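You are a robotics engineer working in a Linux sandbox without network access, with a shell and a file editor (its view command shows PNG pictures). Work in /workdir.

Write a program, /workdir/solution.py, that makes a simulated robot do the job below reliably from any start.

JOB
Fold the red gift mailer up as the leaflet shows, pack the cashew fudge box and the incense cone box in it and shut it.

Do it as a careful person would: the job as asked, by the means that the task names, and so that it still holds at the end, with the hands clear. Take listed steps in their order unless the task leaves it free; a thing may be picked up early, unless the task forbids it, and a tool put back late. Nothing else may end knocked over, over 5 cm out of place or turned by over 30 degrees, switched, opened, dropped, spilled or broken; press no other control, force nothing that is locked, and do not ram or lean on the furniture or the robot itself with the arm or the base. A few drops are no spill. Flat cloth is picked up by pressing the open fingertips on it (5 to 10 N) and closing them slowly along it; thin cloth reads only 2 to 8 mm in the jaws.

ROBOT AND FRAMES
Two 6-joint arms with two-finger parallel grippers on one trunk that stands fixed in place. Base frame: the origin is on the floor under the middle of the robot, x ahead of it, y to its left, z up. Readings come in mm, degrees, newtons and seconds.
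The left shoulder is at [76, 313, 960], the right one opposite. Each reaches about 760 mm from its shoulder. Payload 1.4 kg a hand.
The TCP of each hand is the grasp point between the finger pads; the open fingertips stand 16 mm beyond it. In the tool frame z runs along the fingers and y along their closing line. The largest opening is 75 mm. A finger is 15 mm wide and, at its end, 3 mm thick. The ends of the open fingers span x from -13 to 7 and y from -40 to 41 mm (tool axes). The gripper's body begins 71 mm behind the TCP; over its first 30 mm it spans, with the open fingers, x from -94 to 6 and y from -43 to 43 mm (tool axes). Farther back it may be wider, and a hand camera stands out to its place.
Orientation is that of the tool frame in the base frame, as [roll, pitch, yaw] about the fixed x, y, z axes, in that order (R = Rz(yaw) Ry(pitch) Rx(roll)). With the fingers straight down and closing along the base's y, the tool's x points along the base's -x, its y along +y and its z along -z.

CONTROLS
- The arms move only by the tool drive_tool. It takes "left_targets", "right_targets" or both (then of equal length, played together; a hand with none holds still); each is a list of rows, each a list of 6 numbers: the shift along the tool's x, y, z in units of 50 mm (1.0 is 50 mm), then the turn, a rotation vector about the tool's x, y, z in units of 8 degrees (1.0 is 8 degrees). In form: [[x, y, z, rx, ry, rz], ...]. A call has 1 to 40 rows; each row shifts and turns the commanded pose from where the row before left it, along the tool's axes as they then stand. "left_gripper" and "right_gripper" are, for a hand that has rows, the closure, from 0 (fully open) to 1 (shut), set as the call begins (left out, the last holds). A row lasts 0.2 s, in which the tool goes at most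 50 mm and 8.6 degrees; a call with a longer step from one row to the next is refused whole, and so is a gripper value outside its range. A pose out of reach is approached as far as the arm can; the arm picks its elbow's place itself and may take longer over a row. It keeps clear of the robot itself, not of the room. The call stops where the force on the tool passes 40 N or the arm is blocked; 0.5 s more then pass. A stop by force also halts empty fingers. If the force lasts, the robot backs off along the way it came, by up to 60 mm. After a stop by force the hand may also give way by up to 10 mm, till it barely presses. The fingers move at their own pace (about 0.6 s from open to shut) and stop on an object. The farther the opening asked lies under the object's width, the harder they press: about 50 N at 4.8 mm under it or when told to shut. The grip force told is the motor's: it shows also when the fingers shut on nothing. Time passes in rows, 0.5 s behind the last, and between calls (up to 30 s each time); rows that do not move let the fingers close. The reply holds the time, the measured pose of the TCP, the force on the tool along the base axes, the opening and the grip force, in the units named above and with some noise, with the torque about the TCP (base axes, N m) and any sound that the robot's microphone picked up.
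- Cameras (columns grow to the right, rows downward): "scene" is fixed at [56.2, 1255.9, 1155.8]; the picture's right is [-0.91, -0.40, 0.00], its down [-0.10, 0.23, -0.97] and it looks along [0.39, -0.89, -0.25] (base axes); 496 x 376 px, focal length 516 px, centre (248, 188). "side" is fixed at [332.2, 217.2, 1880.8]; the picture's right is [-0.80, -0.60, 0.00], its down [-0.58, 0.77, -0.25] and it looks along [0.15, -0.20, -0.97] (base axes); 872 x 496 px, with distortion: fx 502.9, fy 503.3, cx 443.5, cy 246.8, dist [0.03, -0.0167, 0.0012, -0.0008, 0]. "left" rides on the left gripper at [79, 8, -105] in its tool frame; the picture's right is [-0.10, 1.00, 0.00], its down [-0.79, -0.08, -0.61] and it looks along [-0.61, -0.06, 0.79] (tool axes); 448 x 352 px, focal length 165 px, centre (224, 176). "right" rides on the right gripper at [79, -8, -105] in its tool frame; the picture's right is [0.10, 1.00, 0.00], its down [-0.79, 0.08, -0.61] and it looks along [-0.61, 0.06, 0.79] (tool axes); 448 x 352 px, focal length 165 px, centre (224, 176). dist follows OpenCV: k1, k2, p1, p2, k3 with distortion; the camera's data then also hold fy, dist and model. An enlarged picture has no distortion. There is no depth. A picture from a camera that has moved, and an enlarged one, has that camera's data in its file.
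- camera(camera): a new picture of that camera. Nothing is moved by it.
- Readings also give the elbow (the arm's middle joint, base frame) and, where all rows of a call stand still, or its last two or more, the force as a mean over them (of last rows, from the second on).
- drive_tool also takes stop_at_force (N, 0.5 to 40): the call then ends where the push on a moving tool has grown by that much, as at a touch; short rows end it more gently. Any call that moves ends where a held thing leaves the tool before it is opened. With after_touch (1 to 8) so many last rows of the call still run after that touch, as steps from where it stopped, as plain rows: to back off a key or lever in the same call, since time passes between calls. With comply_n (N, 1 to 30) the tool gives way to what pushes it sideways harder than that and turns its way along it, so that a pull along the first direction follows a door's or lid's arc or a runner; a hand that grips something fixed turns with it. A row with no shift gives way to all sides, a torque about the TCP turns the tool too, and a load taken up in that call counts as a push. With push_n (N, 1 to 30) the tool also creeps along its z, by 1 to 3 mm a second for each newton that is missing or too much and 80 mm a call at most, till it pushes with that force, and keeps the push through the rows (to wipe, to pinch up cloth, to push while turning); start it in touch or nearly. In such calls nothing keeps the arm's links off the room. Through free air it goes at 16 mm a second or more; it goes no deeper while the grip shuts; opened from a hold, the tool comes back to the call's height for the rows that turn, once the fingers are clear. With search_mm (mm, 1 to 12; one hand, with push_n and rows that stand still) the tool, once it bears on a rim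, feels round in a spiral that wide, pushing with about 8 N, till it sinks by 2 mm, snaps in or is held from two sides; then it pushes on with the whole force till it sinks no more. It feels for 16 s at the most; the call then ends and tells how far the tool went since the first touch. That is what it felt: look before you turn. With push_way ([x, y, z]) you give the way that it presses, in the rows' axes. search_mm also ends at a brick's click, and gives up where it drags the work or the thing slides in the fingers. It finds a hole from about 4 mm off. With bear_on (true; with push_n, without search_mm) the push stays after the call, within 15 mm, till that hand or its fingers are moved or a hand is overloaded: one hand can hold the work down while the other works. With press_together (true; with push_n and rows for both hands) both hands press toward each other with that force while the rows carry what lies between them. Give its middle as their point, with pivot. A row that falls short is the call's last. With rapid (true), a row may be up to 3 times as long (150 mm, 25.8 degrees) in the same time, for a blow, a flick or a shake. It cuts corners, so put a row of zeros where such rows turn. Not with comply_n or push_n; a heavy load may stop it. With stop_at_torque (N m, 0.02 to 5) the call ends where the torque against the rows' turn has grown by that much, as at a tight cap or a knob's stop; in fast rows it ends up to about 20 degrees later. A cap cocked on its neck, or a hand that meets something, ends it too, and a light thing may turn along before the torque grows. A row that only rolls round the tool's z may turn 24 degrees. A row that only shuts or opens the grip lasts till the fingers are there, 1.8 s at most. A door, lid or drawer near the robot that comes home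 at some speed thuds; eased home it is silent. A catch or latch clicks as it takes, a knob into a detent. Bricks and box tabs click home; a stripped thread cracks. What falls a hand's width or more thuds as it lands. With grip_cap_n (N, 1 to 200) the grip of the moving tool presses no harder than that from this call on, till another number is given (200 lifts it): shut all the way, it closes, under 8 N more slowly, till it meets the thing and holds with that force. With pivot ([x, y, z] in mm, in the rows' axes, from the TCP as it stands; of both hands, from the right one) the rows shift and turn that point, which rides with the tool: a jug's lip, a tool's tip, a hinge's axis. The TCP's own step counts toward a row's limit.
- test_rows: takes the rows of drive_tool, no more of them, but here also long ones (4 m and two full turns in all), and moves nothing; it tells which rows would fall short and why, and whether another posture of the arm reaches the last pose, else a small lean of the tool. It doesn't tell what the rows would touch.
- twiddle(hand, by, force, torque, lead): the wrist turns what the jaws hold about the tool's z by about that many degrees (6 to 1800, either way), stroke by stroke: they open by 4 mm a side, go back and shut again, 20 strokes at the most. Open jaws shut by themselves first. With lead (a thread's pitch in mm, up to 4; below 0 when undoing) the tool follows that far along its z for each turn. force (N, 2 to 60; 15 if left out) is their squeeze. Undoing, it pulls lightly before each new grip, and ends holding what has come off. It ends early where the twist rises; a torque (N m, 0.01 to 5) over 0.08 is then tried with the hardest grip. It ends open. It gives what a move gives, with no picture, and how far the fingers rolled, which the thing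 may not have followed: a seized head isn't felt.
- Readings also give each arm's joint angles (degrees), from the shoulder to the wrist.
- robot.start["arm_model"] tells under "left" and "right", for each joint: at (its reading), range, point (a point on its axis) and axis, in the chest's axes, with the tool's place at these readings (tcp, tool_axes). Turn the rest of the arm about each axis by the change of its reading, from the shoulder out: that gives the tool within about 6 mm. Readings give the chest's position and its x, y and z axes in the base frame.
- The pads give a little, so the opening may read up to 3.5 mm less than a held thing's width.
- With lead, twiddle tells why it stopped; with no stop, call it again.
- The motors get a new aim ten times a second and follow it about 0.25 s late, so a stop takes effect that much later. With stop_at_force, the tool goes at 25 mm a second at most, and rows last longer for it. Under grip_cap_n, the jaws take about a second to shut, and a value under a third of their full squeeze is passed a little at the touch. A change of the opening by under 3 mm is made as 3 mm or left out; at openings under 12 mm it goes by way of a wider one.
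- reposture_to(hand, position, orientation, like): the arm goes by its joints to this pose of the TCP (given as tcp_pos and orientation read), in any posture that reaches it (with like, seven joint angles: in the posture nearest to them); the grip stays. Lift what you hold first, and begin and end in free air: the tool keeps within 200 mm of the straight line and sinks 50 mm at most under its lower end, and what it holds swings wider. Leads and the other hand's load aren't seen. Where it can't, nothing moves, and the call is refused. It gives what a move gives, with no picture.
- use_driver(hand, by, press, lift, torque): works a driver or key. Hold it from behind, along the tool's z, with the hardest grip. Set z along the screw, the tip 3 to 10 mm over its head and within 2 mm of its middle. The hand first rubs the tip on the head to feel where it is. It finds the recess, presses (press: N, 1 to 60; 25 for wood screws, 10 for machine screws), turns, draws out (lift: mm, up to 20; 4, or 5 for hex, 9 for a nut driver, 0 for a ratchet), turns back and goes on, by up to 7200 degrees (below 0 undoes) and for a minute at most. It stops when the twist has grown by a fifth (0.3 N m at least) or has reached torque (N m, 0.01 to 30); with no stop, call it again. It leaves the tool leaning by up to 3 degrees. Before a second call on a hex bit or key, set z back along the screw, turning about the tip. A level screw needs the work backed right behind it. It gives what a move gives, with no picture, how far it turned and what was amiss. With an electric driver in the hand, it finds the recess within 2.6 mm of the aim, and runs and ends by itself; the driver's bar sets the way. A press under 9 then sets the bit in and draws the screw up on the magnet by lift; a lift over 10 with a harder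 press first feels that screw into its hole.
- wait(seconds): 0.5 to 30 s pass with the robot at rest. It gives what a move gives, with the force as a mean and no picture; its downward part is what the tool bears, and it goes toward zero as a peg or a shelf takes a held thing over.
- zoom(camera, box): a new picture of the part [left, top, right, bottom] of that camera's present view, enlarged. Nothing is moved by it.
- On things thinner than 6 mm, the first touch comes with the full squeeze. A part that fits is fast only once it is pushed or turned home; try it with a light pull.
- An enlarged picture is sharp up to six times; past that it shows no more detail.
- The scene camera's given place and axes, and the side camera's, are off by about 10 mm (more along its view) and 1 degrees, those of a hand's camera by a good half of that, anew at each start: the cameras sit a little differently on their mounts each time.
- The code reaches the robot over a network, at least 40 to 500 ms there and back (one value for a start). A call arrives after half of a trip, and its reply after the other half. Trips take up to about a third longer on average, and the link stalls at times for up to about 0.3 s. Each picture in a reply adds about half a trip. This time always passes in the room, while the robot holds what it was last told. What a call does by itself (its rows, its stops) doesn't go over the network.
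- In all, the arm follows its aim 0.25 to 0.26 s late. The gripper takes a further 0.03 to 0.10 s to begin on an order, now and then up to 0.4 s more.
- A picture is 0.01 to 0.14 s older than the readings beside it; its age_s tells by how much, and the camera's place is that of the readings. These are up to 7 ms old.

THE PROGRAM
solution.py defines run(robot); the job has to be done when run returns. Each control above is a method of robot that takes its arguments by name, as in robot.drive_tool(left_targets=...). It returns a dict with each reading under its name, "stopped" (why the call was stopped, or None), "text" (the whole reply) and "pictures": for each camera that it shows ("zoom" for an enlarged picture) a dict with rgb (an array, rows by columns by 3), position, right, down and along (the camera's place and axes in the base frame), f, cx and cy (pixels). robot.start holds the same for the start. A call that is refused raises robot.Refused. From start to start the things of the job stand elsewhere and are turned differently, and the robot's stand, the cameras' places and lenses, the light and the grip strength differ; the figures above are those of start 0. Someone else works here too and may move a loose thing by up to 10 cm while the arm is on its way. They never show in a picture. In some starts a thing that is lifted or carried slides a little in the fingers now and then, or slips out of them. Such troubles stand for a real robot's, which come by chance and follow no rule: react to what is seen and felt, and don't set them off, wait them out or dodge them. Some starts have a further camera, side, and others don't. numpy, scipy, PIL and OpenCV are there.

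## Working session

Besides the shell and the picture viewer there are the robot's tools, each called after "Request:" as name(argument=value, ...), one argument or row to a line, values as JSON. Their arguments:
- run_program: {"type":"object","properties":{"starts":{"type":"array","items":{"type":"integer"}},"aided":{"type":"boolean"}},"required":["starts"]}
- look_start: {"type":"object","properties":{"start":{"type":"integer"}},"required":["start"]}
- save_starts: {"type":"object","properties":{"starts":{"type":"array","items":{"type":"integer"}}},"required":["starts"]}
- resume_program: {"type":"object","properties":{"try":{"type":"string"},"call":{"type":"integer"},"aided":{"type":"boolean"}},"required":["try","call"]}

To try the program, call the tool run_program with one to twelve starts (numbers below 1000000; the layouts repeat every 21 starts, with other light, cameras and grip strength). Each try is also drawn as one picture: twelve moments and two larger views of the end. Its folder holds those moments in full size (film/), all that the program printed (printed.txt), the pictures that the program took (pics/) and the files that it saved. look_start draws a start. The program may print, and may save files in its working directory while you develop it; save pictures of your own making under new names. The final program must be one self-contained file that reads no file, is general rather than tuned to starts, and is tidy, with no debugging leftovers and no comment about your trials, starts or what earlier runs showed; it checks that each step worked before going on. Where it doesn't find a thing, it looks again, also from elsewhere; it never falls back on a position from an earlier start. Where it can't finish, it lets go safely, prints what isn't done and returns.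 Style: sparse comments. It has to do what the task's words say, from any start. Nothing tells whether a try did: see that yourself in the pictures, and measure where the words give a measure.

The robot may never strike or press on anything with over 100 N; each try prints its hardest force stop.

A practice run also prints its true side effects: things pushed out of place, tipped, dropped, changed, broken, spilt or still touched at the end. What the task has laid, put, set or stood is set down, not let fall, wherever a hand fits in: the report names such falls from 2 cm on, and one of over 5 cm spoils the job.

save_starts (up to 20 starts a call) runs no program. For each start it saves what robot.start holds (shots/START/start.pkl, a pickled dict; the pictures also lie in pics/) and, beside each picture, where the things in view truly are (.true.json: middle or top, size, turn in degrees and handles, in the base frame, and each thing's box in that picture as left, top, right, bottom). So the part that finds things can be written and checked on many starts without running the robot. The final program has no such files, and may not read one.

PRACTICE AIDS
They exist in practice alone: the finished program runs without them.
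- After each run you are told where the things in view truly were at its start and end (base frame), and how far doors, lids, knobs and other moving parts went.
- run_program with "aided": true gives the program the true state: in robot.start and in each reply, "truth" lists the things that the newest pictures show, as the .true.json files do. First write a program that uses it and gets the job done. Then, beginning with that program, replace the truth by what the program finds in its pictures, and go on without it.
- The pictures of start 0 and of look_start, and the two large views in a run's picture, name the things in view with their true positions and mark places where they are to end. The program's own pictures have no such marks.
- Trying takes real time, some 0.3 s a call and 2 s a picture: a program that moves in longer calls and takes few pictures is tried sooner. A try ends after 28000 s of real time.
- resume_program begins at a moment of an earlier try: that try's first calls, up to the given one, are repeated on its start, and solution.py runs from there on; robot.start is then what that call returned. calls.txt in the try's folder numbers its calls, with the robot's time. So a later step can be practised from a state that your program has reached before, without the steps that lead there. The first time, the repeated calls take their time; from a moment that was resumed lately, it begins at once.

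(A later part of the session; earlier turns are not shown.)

```bash
cd /workdir && cat src/a_core.py src/c_shape.py src/d_sight.py
```

```text
import contextlib
import copy
import re
from functools import partial

import cv2
import numpy as np
from scipy.ndimage import distance_transform_edt
from scipy.optimize import least_squares
from scipy.sparse.csgraph import dijkstra
from scipy.spatial import cKDTree
from scipy.spatial.transform import Rotation

HANDS = ("left", "right")
EX, EY, EZ = np.eye(3)


class Failed(Exception):
    pass


# ---------------------------------------------------------------- geometry

def vec(*a):
    return np.array(a if len(a) > 1 else a[0], float)


def norm(v):
    return np.linalg.norm(v, axis=-1)


def unit(v):
    v = vec(v)
    return v / np.maximum(norm(v), 1e-9)[..., None]


def sind(a):
    return np.sin(np.radians(a))


def cosd(a):
    return np.cos(np.radians(a))


def atand(y, x):
    return np.degrees(np.arctan2(y, x))


def wrap(a):
    return (a + 180) % 360 - 180


def rot(v):
    return Rotation.from_rotvec(np.radians(v)).as_matrix()


def rotvec(R):
    return np.degrees(Rotation.from_matrix(R).as_rotvec())


def about(axis, a):
    """Turn by a (degrees, may be an array) about coordinate axis 0, 1 or 2."""
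    a = np.asarray(a, float)
    i, j = (axis + 1) % 3, (axis + 2) % 3
    R = np.zeros(a.shape + (3, 3))
    R[..., axis, axis] = 1
    R[..., i, i] = R[..., j, j] = cosd(a)
    R[..., j, i] = sind(a)
    R[..., i, j] = -R[..., j, i]
    return R


def pose(R=np.eye(3), p=(0, 0, 0)):
    p = vec(p)
    T = np.zeros(np.broadcast_shapes(R.shape[:-2], p.shape[:-1]) + (4, 4))
    T[..., :3, :3], T[..., :3, 3], T[..., 3, 3] = R, p, 1
    return T


def shift(*p):
    return pose(p=vec(*p))


def nudge(x):
    return pose(rot(x[3:6]), x[:3])


def flat_pose(x, y, yaw, z=0.0):
    return pose(about(2, yaw), (x, y, z))


def yaw_of(T):
    return atand(T[1, 0], T[0, 0])


def inv(T):
    R = np.swapaxes(T[..., :3, :3], -1, -2)
    return pose(R, -(R @ T[..., :3, 3:])[..., 0])


def carry(T, P):
    return vec(P) @ T[:3, :3].T + T[:3, 3]


def blend(S, T, f):
    R = S[:3, :3] @ rot(f * rotvec(S[:3, :3].T @ T[:3, :3]))
    return pose(R, S[:3, 3] + f * (T[:3, 3] - S[:3, 3]))


def facing(z, x):
    """Tool axes with the fingers along z and their straight edge toward x."""
    z = unit(z)
    x = unit(vec(x) - z * (z @ vec(x)))
    return np.c_[x, np.cross(z, x), z]



def lean(x, y, edge):
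    """Tool axes: fingers down, their ends tilted toward x and y, their straight edge facing a bearing."""
    return rot((y, -x, 0)) @ about(2, edge) @ facing(-EZ, EX)


def apart(S, T):
    """How far the corners of a thing of the mailer's size lie apart between two places."""
    return norm(S[:3, 3] - T[:3, 3]) + 2 * norm(rotvec(S[:3, :3].T @ T[:3, :3]))


def climb(score, x, steps):
    """Pattern search for the highest score."""
    best = score(x)
    for step in steps:
        for _ in range(8):
            tries = x + step * np.r_[np.eye(len(x)), -np.eye(len(x))]
            scores = [score(t) for t in tries]
            if max(scores) <= best:
                break
            x, best = tries[np.argmax(scores)], max(scores)
    return x, best


# ------------------------------------------------------------------ shapes

CARD = 3.0
SIDES = {"L": -1, "R": 1}
WALLS = {"F": -1, "B": 1}
LOCKED = ("outer", "top", "inner", "earF", "earB")


def cut_blank():
    """Panels as (parent, hinge point, hinge axis, outline); x runs along the box and y toward the lid."""
    def mirrored(half):
        return half + [(-x, y) for x, y in half[::-1]]

    ear = [(100.5, 65.3), (154, 65.3), (157.8, 69), (157.8, 106.3), (133, 120.3), (100.5, 122.3)]
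    wing = [(92.8, 127.6), (100.2, 128.3), (109.5, 131.9), (118.5, 138.7), (128.5, 149.3), (138.6, 164.1),
            (146.3, 177.8), (146.3, 218.3), (92.8, 237.3)]
    cuts = {
        "base": (None, (0, 0), (1, 0), mirrored([(103.2, -61.5), (103.2, 61.5)])),
        "F": ("base", (0, -61.5), (-1, 0),
              mirrored([(3, -114.5), (8, -118), (10.5, -124.5), (100.5, -124.5), (100.5, -61.5)])),
        "B": ("base", (0, 61.5), (1, 0), mirrored([(100.5, 61.5), (100.5, 124.6)])),
        "lid": ("B", (0, 124.6), (1, 0), mirrored([(92.8, 124.6), (92.8, 244.1)])),
        "tuck": ("lid", (0, 244.1), (1, 0),
                 mirrored([(87.8, 244.1), (87.8, 279), (86.2, 287.4), (81.4, 294.4), (74.4, 299.2), (66, 300.8)]))}
    for n, s in SIDES.items():
        for name, parent, hinge, outline in (
                ("earF", "F", 99.9, vec(ear) * (1, -1)), ("earB", "B", 99.9, ear), ("wing", "lid", 92, wing),
                ("outer", "base", 103.2, [(103.2, -62), (166.3, -63), (166.3, 63), (103.2, 62)]),
                ("top", "outer" + n, 166.3, [(166.3, -59), (173.2, -58.7), (173.2, 58.7), (166.3, 59)]),
                ("inner", "top" + n, 173.2, [(173.2, -58.7), (234.8, -56), (234.8, 56), (173.2, 58.7)])):
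            cuts[name + n] = (parent, (s * hinge, 0), (0, -s), vec(outline) * (s, 1))
    panels = {}
    for name, (parent, hinge, axis, outline) in cuts.items():
        outline = vec(outline)
        outline = outline[::int(np.sign(cv2.contourArea(np.float32(outline), True)))]
        panels[name] = (parent, vec(*hinge, 0), vec(*axis, 0), np.c_[outline, np.zeros(len(outline))])
    return panels


PANELS = cut_blank()
CREASES = list(PANELS)[1:]


def panel_poses(folds, place=np.eye(4)):
    poses = {None: place @ shift(0, 0, CARD / 2)}
    for name, (parent, hinge, axis, _) in PANELS.items():
        R = about(int(axis[1] != 0), axis.sum() * folds.get(name, 0))
        poses[name] = poses[parent] @ pose(R, hinge - R @ hinge)
    return poses


def block(xs, ys, zs):
    return vec([(x, y, z) for x in xs for y in ys for z in zs])


def rod(a, b, radius):
    R = facing(b - a, (.3, .5, .8))
    ring = radius * about(2, np.arange(0, 360, 45))[:, :, 0] @ R.T
    return np.r_[a + ring, b + ring]


def hand_parts(opening):
    """Corners of the convex parts of a hand, in the tool's frame."""
    cuts = [(16, -7, 3), (-6, -25, 5.5), (-27, -50, 13), (-46, -96, 22), (-65, -96, 23)]
    parts = [np.concatenate([block((x, 7), (s * opening / 2, s * (opening / 2 + y)), [z]) for z, x, y in pair])
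             for s in (-1, 1) for pair in zip(cuts, cuts[1:])]
    return parts + [block((-95, 7), (-43, 43), (-60, -82)), block((-93, -70), (-15, 15), (-82, -104)),
                    block((-15, 70), (-12, 12), (-124, -110)), block((68, 102), (-20, 20), (-133, -96))]


def arm_parts(arm, q, opening):
    T = arm.tool(q)
    ideal, P, X = arm.chain(q)
    wrist = carry(T, WRIST)
    swivel = T[:3, :3] @ ideal[:3, :3].T @ X[4] * arm.side
    return [carry(T, part) for part in hand_parts(opening)] + [
        rod(carry(T, (-44, 0, -82)), carry(T, (-44, 0, -195)), 31), rod(wrist + 30 * swivel, wrist + 98 * swivel, 35),
        rod(wrist + 45 * swivel, P[3], 28), rod(P[3] - 36 * X[3], P[3] + 36 * X[3], 35),
        rod(P[3], P[2] + 60 * np.cross(unit(P[3] - P[2]), X[2]), 32), rod(P[2], P[1], 42)]


# ------------------------------------------------------------------- sight

class Mailer:
    def __init__(self, place, folds=None):
        self.place = place
        self.folds = dict.fromkeys(CREASES, 0.0) | (folds or {})

    def bent(self, **folds):
        return Mailer(self.place, self.folds | folds)

    def poses(self):
        return panel_poses(self.folds, self.place)

    def dots(self, names=PANELS):
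        poses = self.poses()
        return np.concatenate([carry(poses[name], PANEL_DOTS[name]) for name in names])


def rim_points():
    """Points along the panels' edges: panel number, place, direction and whether the brown flutes show there."""
    rows = []
    for i, (name, (_, hinge, axis, outline)) in enumerate(PANELS.items()):
        for a, b in zip(outline, np.roll(outline, -1, 0)):
            n = max(1, int(norm(b - a) / 5))
            for p in a + np.outer(np.arange(n) + 0.5, b - a) / n:
                cut = name[:3] in ("ear", "win", "tuc") and norm(np.cross(p - hinge, axis)) > 1.5 or p[1] < -124
                if abs(p[0]) < 234 or not 18 < abs(p[1]) < 46:
                    rows.append((i, p, unit(b - a), cut))
    return [np.array(column) for column in zip(*rows)]


def panel_map():
    numbers = np.full((641, 641), 255, np.uint8)
    for i, panel in enumerate(PANELS.values()):
        cv2.fillPoly(numbers, [np.int32(8 * (panel[3][:, :2] + 320))], i, shift=3)
    return numbers


RIM_PANEL, RIM, RIM_WAY, RIM_CUT = rim_points()
PANEL_MAP = panel_map()


def on_panels(poses, panel, points, w=1):
    T = np.array([poses[name] for name in PANELS])[panel]
    return (T[:, :3, :3] @ points[..., None])[..., 0] + w * T[:, :3, 3]


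def redness(rgb):
    r, g, b = np.moveaxis(rgb, -1, 0)
    return (r - 1.6 * g + 0.6 * np.minimum(b, g)) / (r + g + b + 30)


def sample(image, xy, outside=0):
    xy = np.float32(np.clip(xy, -9, 9999))
    return cv2.remap(image, xy.reshape(-1, xy.shape[-2], 2), None, cv2.INTER_LINEAR,
                     borderValue=outside).reshape(xy.shape[:-1] + image.shape[2:])


class View:
    def __init__(self, picture):
        self.rgb = np.float32(picture["rgb"])
        self.f = picture["f"]
        self.centre = vec(picture["cx"], picture["cy"]) - 0.5
        self.T = pose(facing(picture["along"], picture["right"]), picture["position"])
        self.hidden = np.zeros(self.rgb.shape[:2], np.uint8)
        self.doubt = 4.0

    def project(self, P, T=None):
        d = carry(inv(self.T if T is None else T), P)
        return d[..., :2] / np.maximum(d[..., 2:], 1e-3) * self.f + self.centre

    def rays(self, xy):
        xy = (vec(xy) - self.centre) / self.f
        return np.concatenate([xy, np.ones_like(xy[..., :1])], -1) @ self.T[:3, :3].T

    def paint(self, image, corners, convex=False):
        """Fill a polygon or a convex body, cut off just ahead of the camera."""
        d = carry(inv(self.T), corners)
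        ahead = d[:, 2] > 8
        if not ahead.all():
            pairs = np.argwhere(np.outer(ahead, ~ahead)) if convex else [(i - 1, i) for i in range(len(d))]
            kept = []
            for i, j in pairs:
                if ahead[i]:
                    kept.append(d[i])
                if ahead[i] != ahead[j]:
                    kept.append(d[i] + (d[j] - d[i]) * (8 - d[i, 2]) / (d[j, 2] - d[i, 2]))
            d = vec(kept)
        if len(d):
            xy = np.int32(8 * (d[:, :2] / d[:, 2:] * self.f + self.centre))
            cv2.fillPoly(image, [cv2.convexHull(xy) if convex else xy], 255, shift=3)

    def hide(self, parts, margin):
        self.hidden[:] = 0
        for part in parts:
            self.paint(self.hidden, part, convex=True)
        self.hidden = cv2.dilate(self.hidden, np.ones((2 * margin + 1,) * 2, np.uint8))

    def sees(self, xy):
        return sample(self.hidden, xy, 255) == 0

    def depth(self, poses, xy):
        """How far ahead the mailer lies at each pixel."""
        T = inv(np.array([poses[name] for name in PANELS]))
        eye, ray = T[:, :3] @ self.T[:, 3], np.tensordot(self.rays(xy), T[:, :3, :3], (-1, -1))
        depth = -eye[:, 2] / (ray[..., 2] + 1e-12)
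        u, v = (np.clip(eye[:, i] + depth * ray[..., i] + 320.5, 0, 640).astype(int) for i in (0, 1))
        return np.where((PANEL_MAP[v, u] == np.arange(len(T))) & (depth > 0), depth, np.inf).min(-1)

    def rim(self, poses):
        """Visible edges: panel number, point, pixel, outward direction and whether no card lies behind."""
        faces = [RIM + (0, 0, z) for z in (CARD / 2, -CARD / 2)]
        P = [on_panels(poses, RIM_PANEL, p) for p in faces]
        x = [self.project(p) for p in P]
        along = unit(self.project(P[0] + on_panels(poses, RIM_PANEL, RIM_WAY, 0)) - x[0])
        n = along[:, ::-1] * (1, -1)
        out = self.project(P[0] + on_panels(poses, RIM_PANEL, np.cross(RIM_WAY, EZ), 0)) - x[0]
        n *= np.sign((out * n).sum(1))[:, None]
        thick = ((x[0] - x[1]) * n).sum(1)
        upper, outer = ((thick > 0) != RIM_CUT)[:, None], np.where(thick[:, None] > 0, *x)
        k = np.flatnonzero(self.sees(outer))
        behind = (self.depth(poses, outer[k, None] + vec(1.5, 4, 6)[:, None] * n[k, None])
                  - carry(inv(self.T), P[0][k])[:, 2:]).min(1)
        k, behind = k[behind > 12], behind[behind > 12]
        solid = np.isfinite(self.depth(poses, outer[k] - (np.abs(thick[k, None]) + 2.5) * n[k]))
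        k = k[solid]
        return RIM_PANEL[k], np.where(upper, *faces)[k], np.where(upper, *x)[k], n[k], np.isinf(behind[solid])

    def match_edges(self, poses, reach):
        """Pair the mailer's edges with the nearest steps in the red; gives also how well each one fits."""
        panel, local, x, n, free = self.rim(poses)
        if not len(panel):
            return panel, local, x, n, np.zeros(0)
        s = np.arange(-reach - 3, reach + 3.01, 0.5)
        line = x[:, None] + s[:, None] * n[:, None]
        rgb, seen = sample(self.rgb, line), self.sees(line)
        red, level = redness(rgb), rgb @ np.float32((1, -1.6, 0.6))
        step = np.abs(level[:, :-2] - level[:, 2:])
        inside, outside = level[:, 2:-10], level[:, 10:-2]
        plain = ~free[:, None] & (np.abs(inside - outside) > 0.1 * (inside + outside) + 3)
        score = step[:, 5:-5] * ((red[:, 2:-10] > 0.17) & ((red[:, 10:-2] < 0.12) | plain) & seen[:, :-12] & seen[:, 12:])
        k = (np.sqrt(score) * (1 - 0.5 * (s[6:-6] / reach) ** 2)).argmax(1)
        rows = np.arange(len(k))
        weight = step[rows[:, None], k[:, None] + np.arange(2, 9)] ** 2 + 1e-9
        off = s[k + 6] + 0.5 * weight @ np.arange(-3, 4) / weight.sum(1)
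        ok = score[rows, k] > 3
        fit = (ok / (1 + (off / (0.7 * reach)) ** 4))[seen[:, 2 * reach:-2 * reach].all(1)]
        return panel[ok], local[ok], (x + off[:, None] * n)[ok], n[ok], fit


def robust_step(miss, x, spread, scale):
    """One Gauss-Newton step with outliers weighed down and x held to zero within spread."""
    e = miss(x)
    J = np.stack([(miss(x + d) - e) / 0.01 for d in 0.01 * np.eye(len(x))], -1)
    step = np.zeros(len(x))
    for wide in (8, 4, 2, 1, 1, 1):
        w = 1 / ((wide * scale) ** 2 + (e + J @ step) ** 2)
        H = J.T @ (J * w[:, None]) + np.diag(spread ** -2.0)
        step = -np.linalg.solve(H, J.T @ (w * e) + x / spread ** 2)
    return x + step, H, e + J @ step


def locate_camera(view, mailer, reaches=(24, 18, 12, 8, 5, 3, 3)):
    """Correct a view's pose by the mailer; tells how well that pins it, or None."""
    poses, guess, x = mailer.poses(), view.T, np.zeros(6)
    for reach in reaches:
        panel, local, found, n, sought = view.match_edges(poses, reach)
        if len(panel) < 40:
            break
        P = on_panels(poses, panel, local)
        x, H, e = robust_step(lambda d: ((view.project(P, guess @ nudge(d)) - found) * n).sum(1),
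                              x, vec(20, 20, 20, 5, 5, 5), reach / 8)
        view.T = guess @ nudge(x)
    else:
        if (np.abs(e) < 1).sum() > max(60, 0.6 * len(sought)):
            return H
    view.T = guess


def table_grid(z, cell):
    x, y = np.meshgrid(np.arange(0, 1000, cell), np.arange(-700, 900, cell))
    return np.stack([x, y, z + 0 * x], -1)


APEX = vec([(6.5, -38.2, 16), (6.5, 38.2, 16)])


def find_fingertips(views, mount):
    """Pixels of the open fingers' ends, which stay dark whatever passes behind them."""
    bright = np.quantile([view.rgb @ (1, 0, -0.8) for view in views], 0.6, axis=0).astype(np.float32)
    view, tips = views[0], []
    for apex in APEX:
        x = view.project(apex, mount)
        ahead = unit(x - view.project(apex + (0, apex[1] / 12, -20), mount))
        a, b = np.meshgrid(np.arange(-28, 28, 0.25), np.arange(-34, 20, 0.25))
        xy = x + a[..., None] * ahead[::-1] * (1, -1) + b[..., None] * ahead
        patch = sample(bright, xy)
        dark = np.uint8(patch < (np.quantile(patch, 0.04) + np.quantile(patch, 0.55)) / 2)
        labels = cv2.connectedComponents(dark)[1]
        finger = labels == 1 + np.bincount(labels[0], minlength=2)[1:].argmax()
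        if not finger.any() or finger[-1].any():
            return None
        end = b[finger].max()
        tips.append(xy[finger & (b > end - 2)].mean(0) + 0.75 * ahead)
    return vec(tips)


def agreement(views, mailer, reach=3):
    """Edges found less those missed, and the share found."""
    poses = mailer.poses()
    fit = np.concatenate([view.match_edges(poses, reach)[-1] for view in views])
    return (fit - 0.45).sum(), fit.sum() / max(len(fit), 60)


def gold_line(view, mailer):
    """How clearly the frame printed on the lid shows where it should."""
    corners = vec([[(-84 - d, 170, -1.5), (-84 - d, 236.5 + d, -1.5), (84 + d, 236.5 + d, -1.5), (84 + d, 170, -1.5)]
                   for d in (-5.5, -1.7, 0, 1.7, 5.5)])
    xy = view.project(carry(mailer.poses()["lid"], np.linspace(corners[:, :-1], corners[:, 1:], 25, axis=1)))
    red = redness(sample(view.rgb, xy))
    return (np.clip(red[::4].min(0) - red[1:4].min(0), 0, 0.15) * view.sees(xy).all(0) * (1, 2, 1)).mean() / 0.2


def snap_to_edges(views, guess, doubts, reaches):
    """The nearby mailer that best fits the edges, with the views shifted within their doubt."""
    names = list(doubts)
    spread = np.r_[30, 30, 15, list(doubts.values()), np.repeat([view.doubt for view in views], 3)] / 3

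    def state(x):
        folds = guess.folds | {name: guess.folds[name] + d for name, d in zip(names, x[3:])}
        shifted = [copy.copy(view) for view in views]
        for view, slip in zip(shifted, x[3 + len(names):].reshape(-1, 3)):
            view.T = shift(slip) @ view.T
        return shifted, Mailer(guess.place @ flat_pose(*x[:3]), folds)

    def miss(x):
        shifted, mailer = state(x)
        poses = mailer.poses()
        return np.concatenate([((view.project(on_panels(poses, panel, local)) - found) * n).sum(1)
                               for view, (panel, local, found, n, _) in zip(shifted, matches)])

    x = np.zeros(len(spread))
    for reach in reaches:
        shifted, mailer = state(x)
        matches = [view.match_edges(mailer.poses(), reach) for view in shifted]
        x = robust_step(miss, x, spread, reach / 5)[0]
    return state(x)


def rough_place(views, mailer, spread, count):
    """The place within spread (x, y, turn) at which most of the mailer looks red."""
    rng, z = np.random.default_rng(0), mailer.place[2, 3]
    dots = rng.permutation(Mailer(np.eye(4), mailer.folds).dots())
    reds = [np.float32(np.where(redness(view.rgb) > 0.15, 1, -2) * (view.hidden == 0)) for view in views]
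    x = vec(*mailer.place[:2, 3], yaw_of(mailer.place)) + rng.uniform(-1, 1, (count, 3)) * spread
    for used, step in ((50, 20), (120, 12), (240, 7), (240, 4), (240, 2), (240, 0)):
        P = dots[:used] @ about(2, -x[:, 2]) + (x * (1, 1, 0) + z * EZ)[:, None]
        best = x[np.argsort(-sum(sample(red, view.project(P)).sum(1) for view, red in zip(views, reds)))[:10 + 4 * step]]
        x = np.r_[best, (best + step * rng.normal(size=(20, *best.shape)) * (1, 1, 0.6)).reshape(-1, 3)]
    return flat_pose(*x[0], z)


def fit_mailer(views, guess, unsure):
    """The mailer's place and folds that best explain the views, and the share of its edges found."""
    fixed = {name + side: 90 for side in SIDES for name in LOCKED
             if guess.folds["outer" + side] > 72 and "outer" + side not in unsure}
    if len(fixed) == 2 * len(LOCKED):
        fixed |= dict.fromkeys(WALLS, 90)
    guess = guess.bent(**fixed)
    doubts = {name: 10 if name == "B" and not fixed else 4 for name in CREASES
              if abs(guess.folds[name]) > 3 and name not in fixed}
    doubts = {"lid": 1} | doubts | dict.fromkeys(unsure, 15)

    def settle(start):
        shifted, mailer = snap_to_edges(views, start, doubts, (20, 14, 9, 6, 4))
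        for name in unsure:
            angles = np.r_[min(mailer.folds[name], 110), np.linspace(-70 * name.startswith("ear"), 110, 31)]
            options = [mailer.bent(**{name: a}) for a in (np.linspace(0, 91, 50) if name == "lid" else angles)]
            mailer = max(options, key=lambda option: (
                agreement(shifted, option, 5)[0] - min(abs(option.folds[name] - guess.folds[name]) / 4, 6)
                + sum(120 * gold_line(view, option) for view in shifted if name == "lid")))
        shifted, mailer = snap_to_edges(views, mailer, doubts | {"lid": 0.1 if "lid" in unsure else doubts["lid"]}, (9, 5, 3))
        return *agreement(shifted, mailer), mailer

    fits = [settle(guess)]
    if fits[0][1] < 0.7:
        fits.append(settle(Mailer(rough_place(views, guess, (130, 130, 45), 2000), guess.folds)))
    _, share, mailer = max(fits, key=lambda fit: fit[0])
    return mailer, share
```

```bash
cd /workdir && cat src/f_job.py; sed -n 1,330p src/g_steps.py
```

```text
# -------------------------------------------------- work on the mailer, in its frame

def at(p, R, force=(0, 0, 0)):
    return pose(R, p), vec(force)


class Flap:
    """A fingertip's poses and forces in polar coordinates about a crease."""

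    def __init__(self, arm, folds, name, along):
        parent, hinge, axis, _ = PANELS[name]
        self.arm = arm
        self.frame = panel_poses(folds)[parent] @ pose(facing(EZ, axis), hinge + along * np.abs(axis))
        self.axes = self.frame[:3, :3]

    def polar(self, angle, radius, R, inward=0, across=0, up=0):
        _, out, round_ = (self.axes @ about(0, angle)).T
        return at(self.frame[:3, 3] + radius * out + up * EZ, R, across * round_ - inward * out)

    def arc(self, angle, radius, hand, inward=0, across=0, up=0):
        """hand: tilt toward the crease, dip of one corner of the fingertip, turn."""
        tilt, dip, turn = (*hand, 0, 0)[:3]
        R = about(2, -turn * self.arm.side) @ lean(0, -tilt, 90 + 90 * self.arm.side) @ about(1, dip)
        return self.polar(angle, radius, self.axes @ R, inward, across, up)


class Bench:
    """Looking at the mailer, reaching it and holding it."""

    def __init__(self, robot):
        self.body = Body(robot)
        self.left, self.right = self.body.left, self.body.right
        self.mailer = self.table = self.holder = None
        self.cameras, self.laid = [], {}

    def views(self):
        return ([take_view(self.body, arm) for arm in self.body.arms.values()]
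                + [camera.view(self.mailer.dots()) for camera in self.cameras])

    def overviews(self):
        return [camera.view(block((220, 850), (-480, 600), [self.table.z])) for camera in self.cameras]

    def look(self, *unsure):
        """Find the mailer anew, and the angles of the folds named."""
        mailer, share = fit_mailer(self.views(), self.mailer, unsure)
        if share < 0.5:
            raise Failed("the mailer does not look as expected")
        self.mailer = mailer

    def world(self, stop):
        T, force = stop if isinstance(stop, tuple) else (stop, np.zeros(3))
        return self.mailer.place @ T, self.mailer.place[:3, :3] @ force

    def where(self, arm, q=None):
        return inv(self.mailer.place) @ arm.tool(q) @ shift(arm.point)

    def read(self, flap):
        _, y, z = carry(inv(flap.frame), self.where(flap.arm)[:3, 3])
        return atand(z, y), np.hypot(y, z)

    def move(self, arm, *way, **pace):
        self.body.move(arm, *map(self.world, way), **pace)

    def follow(self, arm, *way, **pace):
        self.body.follow(arm, *map(self.world, way), **pace)

    def go(self, arm, q):
        if np.abs(q - arm.goal).max() > 0.5 or abs(arm.width - arm.opening) > 5:
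            if arm.adrift:
                self.body.anchor(arm)
            other = self.body.other(arm)
            stops = [arm.goal, *Space(arm, self.table.z, self.mailer.dots(), other, [other.goal]).route(arm.goal, q)]
            self.body.swing(arm, *stops[1:])
            if norm(arm.push()) > 12:
                self.body.swing(arm, *stops[-2::-1])
                raise Failed(f"the {arm.name} arm has met something on its way")

    def park(self, arm, turn=0):
        arm.opening = 75
        self.go(arm, PARK + (turn, 0, 0, 0, 0, 0))

    def travel(self, arm, stop):
        """Bring the arm's working point to a pose through free air."""
        self.go(arm, arm.reach([self.world(stop)[0]])[0])

    def approach(self, *stops):
        """Travel to the mailer, and after it if it has been moved meanwhile."""
        for _ in range(3):
            before = self.mailer.place
            for arm, stop in stops:
                self.travel(arm, stop)
            self.look()
            if apart(before, self.mailer.place) < 14:
                return
            if apart(before, self.mailer.place) > 50:
                break
        raise Failed("the mailer has been moved")

    def press_on(self, arm, spot, R, force):
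        self.move(arm, at((*spot, 12), R), at((*spot, 4), R, (0, 0, -5)), at((*spot, 4), R, force))

    def lift_off(self, arm, *way, up=90):
        T = self.where(arm)
        self.move(arm, (T, arm.force * (0, 0, 0.7)), T, *(way or [shift(0, 0, up) @ T]))

    def pinch(self, arm, T, opening, back):
        arm.opening, arm.point = opening, TIP
        self.approach((arm, T @ shift(0, 0, -back)))
        self.move(arm, T, step=8)
        self.body.grip(arm, 0, 4, grip_cap_n=200)
        if not 1 < arm.width < 6:
            raise Failed("the card is not in the jaws")

    def let_go(self, arm, opening=40, back=55):
        self.body.grip(arm, opening)
        self.move(arm, self.where(arm, arm.goal) @ shift(0, 0, -back))

    def clamp(self, arm, bear=15):
        """Hold the mailer down by its front wall."""
        if self.holder is not arm:
            self.unclamp()
            self.park(self.body.other(arm))
            self.pinch(arm, CLAMPS[arm.name], 40, 50)
            self.holder = arm
        if abs(arm.force[2] + bear) > 1:
            self.move(arm, (self.where(arm, arm.goal), -bear * EZ))

    def unclamp(self):
        if self.holder:
            self.clamp(self.holder, 0)
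            arm, self.holder = self.holder, None
            self.let_go(arm)

    def tow(self, arm, wish, margin=18, within=20):
        """Slide the mailer by its front wall to a free place near the wished one."""
        goal = self.table.spot(self.mailer, wish, margin)
        for _ in range(2):
            if apart(self.mailer.place, goal) < within:
                return
            self.clamp(arm, 0)
            self.park(self.body.other(arm))
            start, hold = self.mailer.place, self.where(arm, arm.goal)
            ways = [[pose(blend(start, goal, f)[:3, :3], blend(start, goal, f + lead * f * (1 - f))[:3, 3])
                     for f in np.linspace(0, 1, 9)] for lead in (0, 1.2, -1.2)]
            way = min(ways, key=lambda way: sum(self.table.lack(Mailer(T, self.mailer.folds)) for T in way))
            self.body.move(arm, *(way @ hold), step=10, turn=5)
            self.mailer.place = goal
            self.look()
            if norm((self.where(arm) - hold)[:3, 3]) > 12 or arm.width < 1:
                self.unclamp()

    def back_off(self):
        """Let go of everything and take both hands away."""
        if self.table is None:
            return
        arms = sorted(self.body.arms.values(), key=lambda arm: (arm is self.holder, norm(arm.force)))
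        busy = [arm for arm in arms if norm((arm.goal - PARK)[1:]) > 8]
        for arm in busy + [arm for arm in arms if arm not in busy]:
            with contextlib.suppress(Failed):
                if arm in busy:
                    T = self.where(arm)
                    self.move(arm, T)
                    arm.load = arm.load[:0]
                    if arm.width > arm.opening + 0.8:
                        self.body.grip(arm, max(arm.width + 7, 24))
                    self.move(arm, T @ shift(0, 0, -30))
                    self.move(arm, shift(0, 0, 20) @ T @ shift(0, 0, -60))
            with contextlib.suppress(Failed):
                self.park(arm)
        self.holder = None


CLAMPS = {"left": pose(lean(24, 0, 180), (-60, -61.5, 40)), "right": pose(lean(-28, 0, 0), (45, -61.5, 40))}


# --------------------------------------------------------------- the steps

ATTEMPTS = 5
LID_GIVE = 3.5  # mm per newton

# Where the arms reach the mailer best for each kind of work: x, y and turn.
FOR_WALLS, FOR_EARS, FOR_ROLLING = (433, 188, -4), (377, 250, -94), (400, 202, -92)
FOR_PACKING = (390, 140, -122), (382, 165, -120), (372, 190, -116)
FOR_SHUTTING = (435, 200, -10)
FOR_WINGS = {"L": (415, 195, -80), "R": (415, 200, -92)}

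# The hand's lean at each angle of a flap that it folds.
LEANS = {
    "earFL": [(-62, 10, 25, 15), (-20, 12, 30, 12), (20, 20, 27, 3), (70, 30, 10, 0), (110, 30, -3, -10),
              (160, 27, -13, -30)],
    "earBL": [(-62, 36, 4, -85), (20, 40, 5, -70), (70, 38, 16, -60), (110, 34, 26, -43), (160, 28, 39, -28)],
    "earFR": [(-62, -14, 20, 0), (-20, -17, 26, 0), (20, -35, 30, 0), (70, -48, 15, -25), (110, -48, 3, -45),
              (160, -46, -8, -55)],
    "earBR": [(-62, -50, -10, -90), (-20, -45, -13, -90), (20, -41, 0, -105), (70, -40, 10, -120),
              (110, -35, 25, -135), (148, -31, 40, -138)],
    "wingL": [(-30, 20, -8, -75), (0, 25, -10, -75), (40, 28, -5, -60), (80, 28, 5, -45), (120, 25, 18, -30),
              (145, 25, 28, -15), (170, 25, 35, -15)],
    "wingR": [(-30, -40, -10, -150), (0, -45, -15, -150), (40, -35, -5, -150), (80, -28, 5, -150),
              (120, -25, 20, -140), (145, -25, 30, -135), (170, -30, 40, -145)]}


def lean_at(name, angle):
    angles, *columns = vec(LEANS[name]).T
    return lean(*[np.interp(angle, angles, column) for column in columns])


class Job(Bench):
    """The steps of the leaflet; attempt counts the repeats of each."""

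    def hand_of(self, name):
        return self.left if name[-1] == "L" else self.right

    def survey(self, attempt):
        self.mailer, views = Gauge(self.body).calibrate(10 + 3 * attempt, turn=(0, 0, 20, -20)[attempt % 4])
        self.table, self.cameras = Table(views, self.mailer), []
        before, share = fit_mailer(views[:2], self.mailer, [])
        self.look()
        if share < 0.5 or apart(before.place, self.mailer.place) > 13 + 3 * attempt:
            raise Failed("the blank has been moved")
        cameras = [FixedCamera(self.body, name) for name in self.body.fixed_cameras]
        self.cameras = [camera for camera in cameras if camera.align(self.mailer)]
        wide = self.overviews()
        self.table = Table(views + 3 * wide, self.mailer)
        boxes = [spot_box(views[1::-1] + wide + views[:1:-1], name, self.mailer) for name in GOODS]
        if all(place is not None for place in boxes):
            self.table.mark_tray(*[place[:3, 3] for place in boxes])

    def lay_ready(self, attempt):
        if attempt == 2:
            self.survey(attempt)
        self.slide_blank(attempt, 20)

    def slide_blank(self, attempt, within):
        arm, goal = self.left, self.table.spot(self.mailer, FOR_WALLS)
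        for _ in range(7):
            if apart(self.mailer.place, goal) < within + 6 * attempt:
                return
            leg, pad = plan_slide(arm, self.table, self.mailer, goal)
            arm.opening, arm.point = 75, TIP
            self.approach((arm, shift(0, 0, 65) @ pad))
            if apart(self.mailer.place, leg[0]) > 12:
                continue
            self.move(arm, shift(0, 0, 8) @ pad, (pad, -20 * EZ))
            way = leg @ pad
            ahead = unit(np.gradient(way[:, :3, 3], axis=0))
            self.body.move(arm, *zip(way, 7.5 * ahead - 20 * EZ), step=4)
            T = arm.tool() @ shift(TIP) @ inv(pad)
            self.mailer.place = flat_pose(*T[:2, 3], yaw_of(T), self.table.z)
            self.lift_off(arm, up=65)
            self.look()
        raise Failed("the blank does not come to its place")

    def ready(self, flap, length):
        flap.arm.opening, flap.arm.point = 75, vec(-5, 37.5 * flap.arm.side, 16)
        return flap.arm, flap.arc(0, length + 8, (5,), up=60)

    def scoop(self, flap, length):
        """Raise a flat flap's edge by friction and tilt one fingertip in under it."""
        arm, upright = flap.arm, (4.5, 0, 6)
        for push in (5, 5.8, 6.6):
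            self.move(arm, self.ready(flap, length)[1], flap.arc(0, length + 7, upright, up=6))
            self.move(arm, *[flap.arc(0, length + gap, upright, force, 3 - push, -1.5)
                             for gap, force in ((7, 0), (1, 3), (-1, push))], step=3)
            edge, lift = self.read(flap)[1], (push, 0.7, 12.5)
            if edge > length - 14:
                self.move(arm, flap.arc(0, edge, upright, push), *[flap.arc(0, edge, hand, *lift) for hand in (
                    upright, (3, -25, 8), (15, -25, 0))], step=3, turn=3)
                if self.read(flap)[1] > edge - 12:
                    break
            self.move(arm, shift(0, 0, 25) @ self.where(arm))
        else:
            raise Failed("the fingertip slips over the edge")
        for hand in ((30, -24, -6), (46, -20, -10), (52, -20, -8), (58, -18, -8)):
            self.move(arm, flap.arc(0, edge, hand, *lift), turn=3)
            if hand[0] > 40 and self.read(flap)[1] < edge - 4:
                return

    def crease_front(self, attempt):
        arm, other, R = self.right, self.left, lean(0, -30, 180)
        flap = Flap(arm, {}, "F", -70)
        self.slide_blank(attempt, 40)
        other.opening, other.point = 0, TIP
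        self.approach((other, at((-60, 80, 70), R)), self.ready(flap, 63))
        self.press_on(other, (-60, 80), R, (0, -3, -20))
        self.scoop(flap, 63)
        self.move(arm, flap.arc(0, 57, (54, -20, -8), 2, 0.7, 14), flap.arc(0, 48, (56, -15, -5), 1.5, 0.7, 12),
                  flap.arc(0, 47, (54, -12, -4), up=6), step=4, turn=3)
        self.lift_off(other, at((-60, 80, 38), R), at((-60, 5, 40), R))
        self.press_on(other, (-60, 5), R, (0, -3, -22))
        self.move(arm, flap.arc(15, 49, (50, -12, -4), 1, 5), step=4, turn=3)
        for force in (6, 8, 10, 12):
            self.move(arm, flap.arc(28, 52, (50, -8, -3), 1, force), step=4, turn=3)
            if self.read(flap)[0] > 26:
                break
        self.move(arm, flap.arc(43, 50, (50, -6), 0, 4.5), flap.arc(10, 55, (48,)), flap.arc(10, 75, (48,)),
                  flap.arc(40, 110, (40,)), step=6)
        self.lift_off(other)

    def crease_back(self, attempt):
        arm, other, R = self.left, self.right, lean(5, 38, 180)
        flap = Flap(arm, {}, "B", -40)
        self.slide_blank(attempt, 45)
        other.opening, other.point = 0, TIP
        self.approach(self.ready(flap, 239.3), (other, at((-40, -22, 70), R)))
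        self.press_on(other, (-40, -22), R, (0, 3, -22))
        self.scoop(flap, 239.3)
        self.move(arm, flap.arc(8, 236, (50, -20, -8), 2, 1.5), flap.arc(20, 230, (52, -25, -3), 1.5, 2),
                  flap.arc(35, 222, (50, -25), 1, 2), flap.arc(50, 220, (45, -25), 0, 1),
                  flap.arc(68, 220, (45, -25), 0, 1), step=8, turn=3)
        self.move(arm, *[flap.arc(a, 220, (48, -25)) for a in (55, 40, 20)], flap.arc(20, 260, (38, -25)))
        self.lift_off(other, up=60)

    def crank(self, flap, angles, radius, hand, force):
        """Push a wall round, harder where it trails."""
        for angle in angles:
            for _ in range(3):
                self.move(flap.arm, flap.arc(angle, radius, hand(angle), 0, force), step=7)
                lag = angle - self.read(flap)[0]
                force = np.clip(force + 0.15 * np.radians(lag) * radius, 0, 11)
                if lag < 15:
                    break

    def overfold(self, flap, radius, hand, top, slant):
        """Press a wall far past upright, so that it springs back to upright."""
        force, angle, way = 10, 138, flap.axes @ (0, -sind(slant), -cosd(slant))
        while angle < top - 1 and force < 32:
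            force = min(force + np.clip((top - angle) / 2, 2, 6), 32)
            self.move(flap.arm, (flap.arc(min(angle + 6, top), radius, hand)[0], force * way), rest=1)
            angle, reached = self.read(flap)
            if not radius - 20 < reached < radius + 15:
                break
        self.move(flap.arm, (flap.arc(145, radius, hand)[0], 7 * way))

    def raise_back(self, attempt):
        arm, other, R, hand = self.left, self.right, lean(0, 52, 180), (50, -33)
        flap, start = Flap(arm, {}, "B", -40), self.mailer.folds["B"]
        if start < 60:
            self.slide_blank(attempt, 50)
            angles = np.linspace(max(start - 12, 7), 92, 8)
            way = [flap.arc(angles[0], 265, hand)] + [flap.arc(a, 215, hand, 0, max(a - 20, 0) / 60) for a in angles]
        else:
            way = [flap.arc(min(start, 90) - 18, 140, hand)]
        arm.opening, other.opening, arm.point, other.point = 0, 0, TIP, TIP
        self.approach((arm, way[0]), (other, at((-40, -40, 55), R)))
        self.press_on(other, (-40, -40), R, (0, 3, -20))
        self.move(arm, *way, flap.arc(90, 140, hand, 1, 2), flap.arc(88, 56, hand, 2, 4))
        self.crank(flap, (100, 115, 130), 53, lambda a: (95 - a / 2, a / 4 - 42), 4.5)
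        self.move(arm, (flap.arc(135, 53, (28, -9))[0], vec(0, -3.3, -9)))
        self.lift_off(other, at((-40, -75, 38), R), at((-40, -150, 70), lean(0, 58, 180)),
                      at((20, -235, 80), lean(0, 40, 180)))
        self.mailer.folds["B"] = 145
        self.go(other, PARK)
        self.overfold(flap, 53, (20, -5), 162 + 4 * attempt, 18)
        self.move(arm, *[flap.arc(a, 55, (90 - a / 2, -15), (a - 85) / 25, (a - 85) / 16) for a in (130, 115, 100, 85)],
                  flap.arc(62, 65, (50, -20)), step=6)
        self.move(arm, self.where(arm, arm.goal) @ shift(0, 0, -60))

    def raise_front(self, attempt):
        arm, other, R = self.right, self.left, lean(11, 5, 180)
        flap, start = Flap(arm, {}, "F", -25), min(self.mailer.folds["F"], 85)
        low = max(8, start - 17)
        arm.opening, other.opening, arm.point, other.point = 0, 0, TIP, TIP
        self.approach((arm, flap.arc(max(40, low), 110, (45,))), (other, at((-62, -20, 70), R)))
        self.press_on(other, (-62, 12), R, (0, -2, -20))
        self.move(arm, flap.arc(low + 4, 80, (48,)), (flap.arc(0, 80, (48,))[0], -3 * EZ), step=7)
        floor = self.where(arm)[2, 3] - 1.5
        self.move(arm, *[flap.arc(low + a, r, (48,), up=floor) for a, r in ((0, 80), (-1, 72), (1, 58))])
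        self.move(arm, flap.arc(low + 2, 50, (51, -4), up=floor))
        self.crank(flap, np.arange(136, low + 10, -18)[::-1], 48, lambda a: (52, -4), 4.5 if start < 50 else 2)
        self.move(arm, (flap.arc(141, 50, (50, -4))[0], vec(0, 4, -11)))
        self.lift_off(other, at((-70, 8, 45), R), at((-85, -4, 80), R), at((-145, -12, 130), lean(5, 2, 180)))
        self.overfold(flap, 48, (34, -4), 162 + 4 * attempt, 13)
        self.move(arm, *[flap.arc(a, 50, (40, -4), (a - 85) / 25, (a - 85) / 14) for a in (130, 115, 100, 85)],
                  flap.arc(60, 55, (40,)), step=6)
        self.move(arm, flap.arc(60, 110, (30,)))

    def eased(self, arm, name, angles, way):
        other, start = self.body.other(arm), self.mailer.folds[name]
        poses = ease(arm, [self.world(stop)[0] for stop in way],
                     [self.mailer.bent(**{name: max(a + 8, start)}) for a in angles], other, [other.goal])
        return [(T, force) for T, (_, force) in zip(inv(self.mailer.place) @ poses, way)]

    def fold_ear(self, attempt, name):
        arm = self.hand_of(name)
        self.tow(self.left, FOR_EARS)
        self.clamp(self.body.other(arm))
        folds, top = self.mailer.folds, LEANS[name][-1][0] + 4 * attempt
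        start = min(folds[name], 90)

        def stop(a, radius, height):
            flap = Flap(arm, folds, name, WALLS[name[-2]] * (61.5 + height))
            return flap.polar(a, radius, lean_at(name, a), across=np.clip((a - start) / 50, 0, 1))

        angles = np.r_[start - 28, np.linspace(start - 12, top, int(top - start) // 20 + 2)]
        arm.opening, arm.point = 0, TIP
        way = self.eased(arm, name, angles, [stop(angles[0], np.interp(start, (0, 40), (66, 47)), 34)] + [
            stop(a, np.interp(a, (-40, 20, 100), (48, 43, 38)), np.interp(a, (20, 65, top), (13, 21, 10))) for a in angles[1:]])
        self.travel(arm, way[0])
        self.follow(arm, *way[1:])
        back = [shift(0, 0, max(way[-1][0][2, 3] - T[2, 3], -5) * (a > 85)) @ T
                for a, (T, _) in zip(angles, way) if a > 45][::-1]
        self.move(arm, *back, shift(0, 0, 60) @ back[-1] @ shift(0, 0, -20))

    def crease_side(self, attempt, side):
        """One hand tips the mailer, so that a finger of the other gets under its side and can raise it."""
        arm, name, s = self.hand_of(side), "outer" + side, SIDES[side]
        other, flap, hand = self.body.other(arm), Flap(arm, {}, name, -13), (50, -20)
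        self.tow(self.left, FOR_ROLLING if side == "L" else FOR_EARS)
        self.clamp(other, 0)
        arm.opening, arm.point = 60, vec(-5, 30 * arm.side, 16)
        self.approach((arm, flap.arc(0, 155, hand, up=50)))
        hold = self.where(other, other.goal)
        self.move(other, pose(about(1, -s * (9 + attempt)), (-103 * s, 0, 5)) @ shift(103 * s, 0, 0) @ hold, step=5, turn=2)
        self.move(arm, flap.arc(0, 150, hand, up=18 + attempt), flap.arc(0, 112, hand, up=18 + attempt), step=8)
        self.move(other, (hold, vec(1.5 * s, 0, -15)))
        self.move(arm, flap.arc(20, 114, (52, -25), 1.5, 2), flap.arc(35, 114, (50, -25), 1, 2),
                  *[flap.arc(a, 112, (tilt, -25), 0, 1.5) for a, tilt in ((50, 45), (70, 32), (88, 25))], step=8, turn=3)
        self.move(arm, flap.arc(70, 112, (30, -25)), flap.arc(50, 112, (45, -25)), flap.arc(33, 114, (52, -25)),
                  flap.arc(33, 152, (50, -25)), step=10)

    def prop_back(self, arm, name):
        """Push the lid forward by a wing till the back wall is upright."""
        def stop(wall, angle, radius, **push):
            return Flap(arm, self.mailer.folds | {"B": wall}, name, 170).polar(angle, radius, lean_at(name, -30), **push)

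        start, arm.opening, arm.point = self.mailer.folds["B"], 0, TIP
        self.travel(arm, stop(start, -25, 72, up=25))
        self.move(arm, stop(start, -25, 38), *[stop(85, -8, 32), stop(97, -8, 32, across=3)] * 2, stop(82, -25, 38),
                  stop(82, -25, 72, up=25), step=7)
        self.mailer.folds["B"] = max(start, 82)

    def roll_side(self, attempt, side):
        """Stand the outer wall up, roll the inner wall over the ears and squeeze till both tabs click."""
        arm, s = self.hand_of(side), SIDES[side]
        self.tow(self.left, FOR_ROLLING)
        self.clamp(self.body.other(arm))
        folds = self.mailer.folds
        if side == "R" and folds["B"] < 79 + 5 * attempt:
            self.prop_back(arm, "wingR")

        def stop(inside, z, tilt=0, push=0, down=0, v=-8, slant=26):
            return at((s * (103.2 - inside), v, z), about(1, s * tilt) @ lean(0, slant, -90), (-s * push, 0, -down))

        def jaws(opening, finger=s):
            arm.opening, arm.point = opening, vec(0, finger * opening / 2, 16)

        low, tilt = np.clip(folds["outer" + side], 25, 55) - 11, 12 * (s > 0)
        if folds["top" + side] + folds["inner" + side] < 65:
            jaws(56)
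            self.travel(arm, stop(-145, 110, 25))
            self.move(arm, stop(-146 * cosd(low - 3), 146 * sind(low - 3), 28), stop(-116 * cosd(low), 116 * sind(low), 28),
                      stop(-76, 82, 28, 0.3, -0.3), stop(-44, 100, 24, 0.6), stop(-8, 105, 18, 1, 0.5), step=9)
            self.follow(arm, stop(10, 104, 14, 2.2, 2), stop(24, 98, 8 + tilt / 2, 2.8, 3.5), stop(35, 88, 4 + tilt, 2, 4),
                        stop(41, 76, tilt, 1, 4), stop(42, 65, tilt, 0, 4), most=5, step=5)
        else:
            jaws(70, -s)
            self.travel(arm, stop(-95, 60, 42))
            self.move(arm, stop(-55, 35, 42), stop(-35, 40, 42, 0.5), stop(-4, 54, 40, 3), step=7)
            jaws(46, -s)
            self.move(arm, stop(-3, 52, 35, 3), stop(-3, 50, 16, 2, 2), turn=3)
        for a in (115, 135, 150, 162):
            jaws(11 + 35 * sind(a))
            self.move(arm, stop(8 + 35 * sind(a), 68 + 35 * cosd(a), tilt * sind(a), 0, 4 * sind(a)), rest=1, step=5)
        self.stroke_down(arm, stop)
        self.press_top(arm, stop)
        self.body.grip(arm, 36)
        self.move(arm, stop(3.5, 85), stop(-25, 115, v=-35))

    def clicked(self):
        return self.body.heard.count("click") > 1

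    def stroke_down(self, arm, stop):
        """Squeeze the rolled wall shut and draw its inner side down, so that the tabs enter their slots."""
        self.body.heard, arm.point = "", TIP
        for z in (19, 35) * 4:
            stuck, arm.opening = z < 20 and arm.width > 12, 28
            self.move(arm, stop(5, z, down=2 * stuck, v=-2), step=8, rest=1)
            self.body.grip(arm, 8, 5)
            self.move(arm, stop(3.5, z - 8, down=13, v=-2), step=3, rest=1)
            self.move(arm, stop(3.5, z - 4, v=-2))
            if self.clicked() or z > 20 and arm.width < 12:
                break

    def press_top(self, arm, stop):
        """Bear on the wall's top with the heel of the hand while the fingertips keep it shut."""
        def heel(z, down=0, slant=45):
            return stop(3.5, z, down=down, v=-35, slant=slant)

        self.body.grip(arm, 16, 2)
        arm.point = HEEL
        self.move(arm, heel(84, slant=30), heel(80), heel(74), step=4, turn=3)
        for opening in (9.5, 9, 8.5) * 2:
            if not self.clicked():
                self.body.grip(arm, opening, 5)
            self.move(arm, heel(66, 3), heel(66, 19 - 4 * arm.side), step=3, rest=2)
            self.body.grip(arm, 13)
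            self.move(arm, heel(72))
            if self.clicked():
                break
        self.body.grip(arm, 20, 2)
        self.move(arm, heel(92, slant=26), step=4, turn=3)
        arm.point = TIP
```

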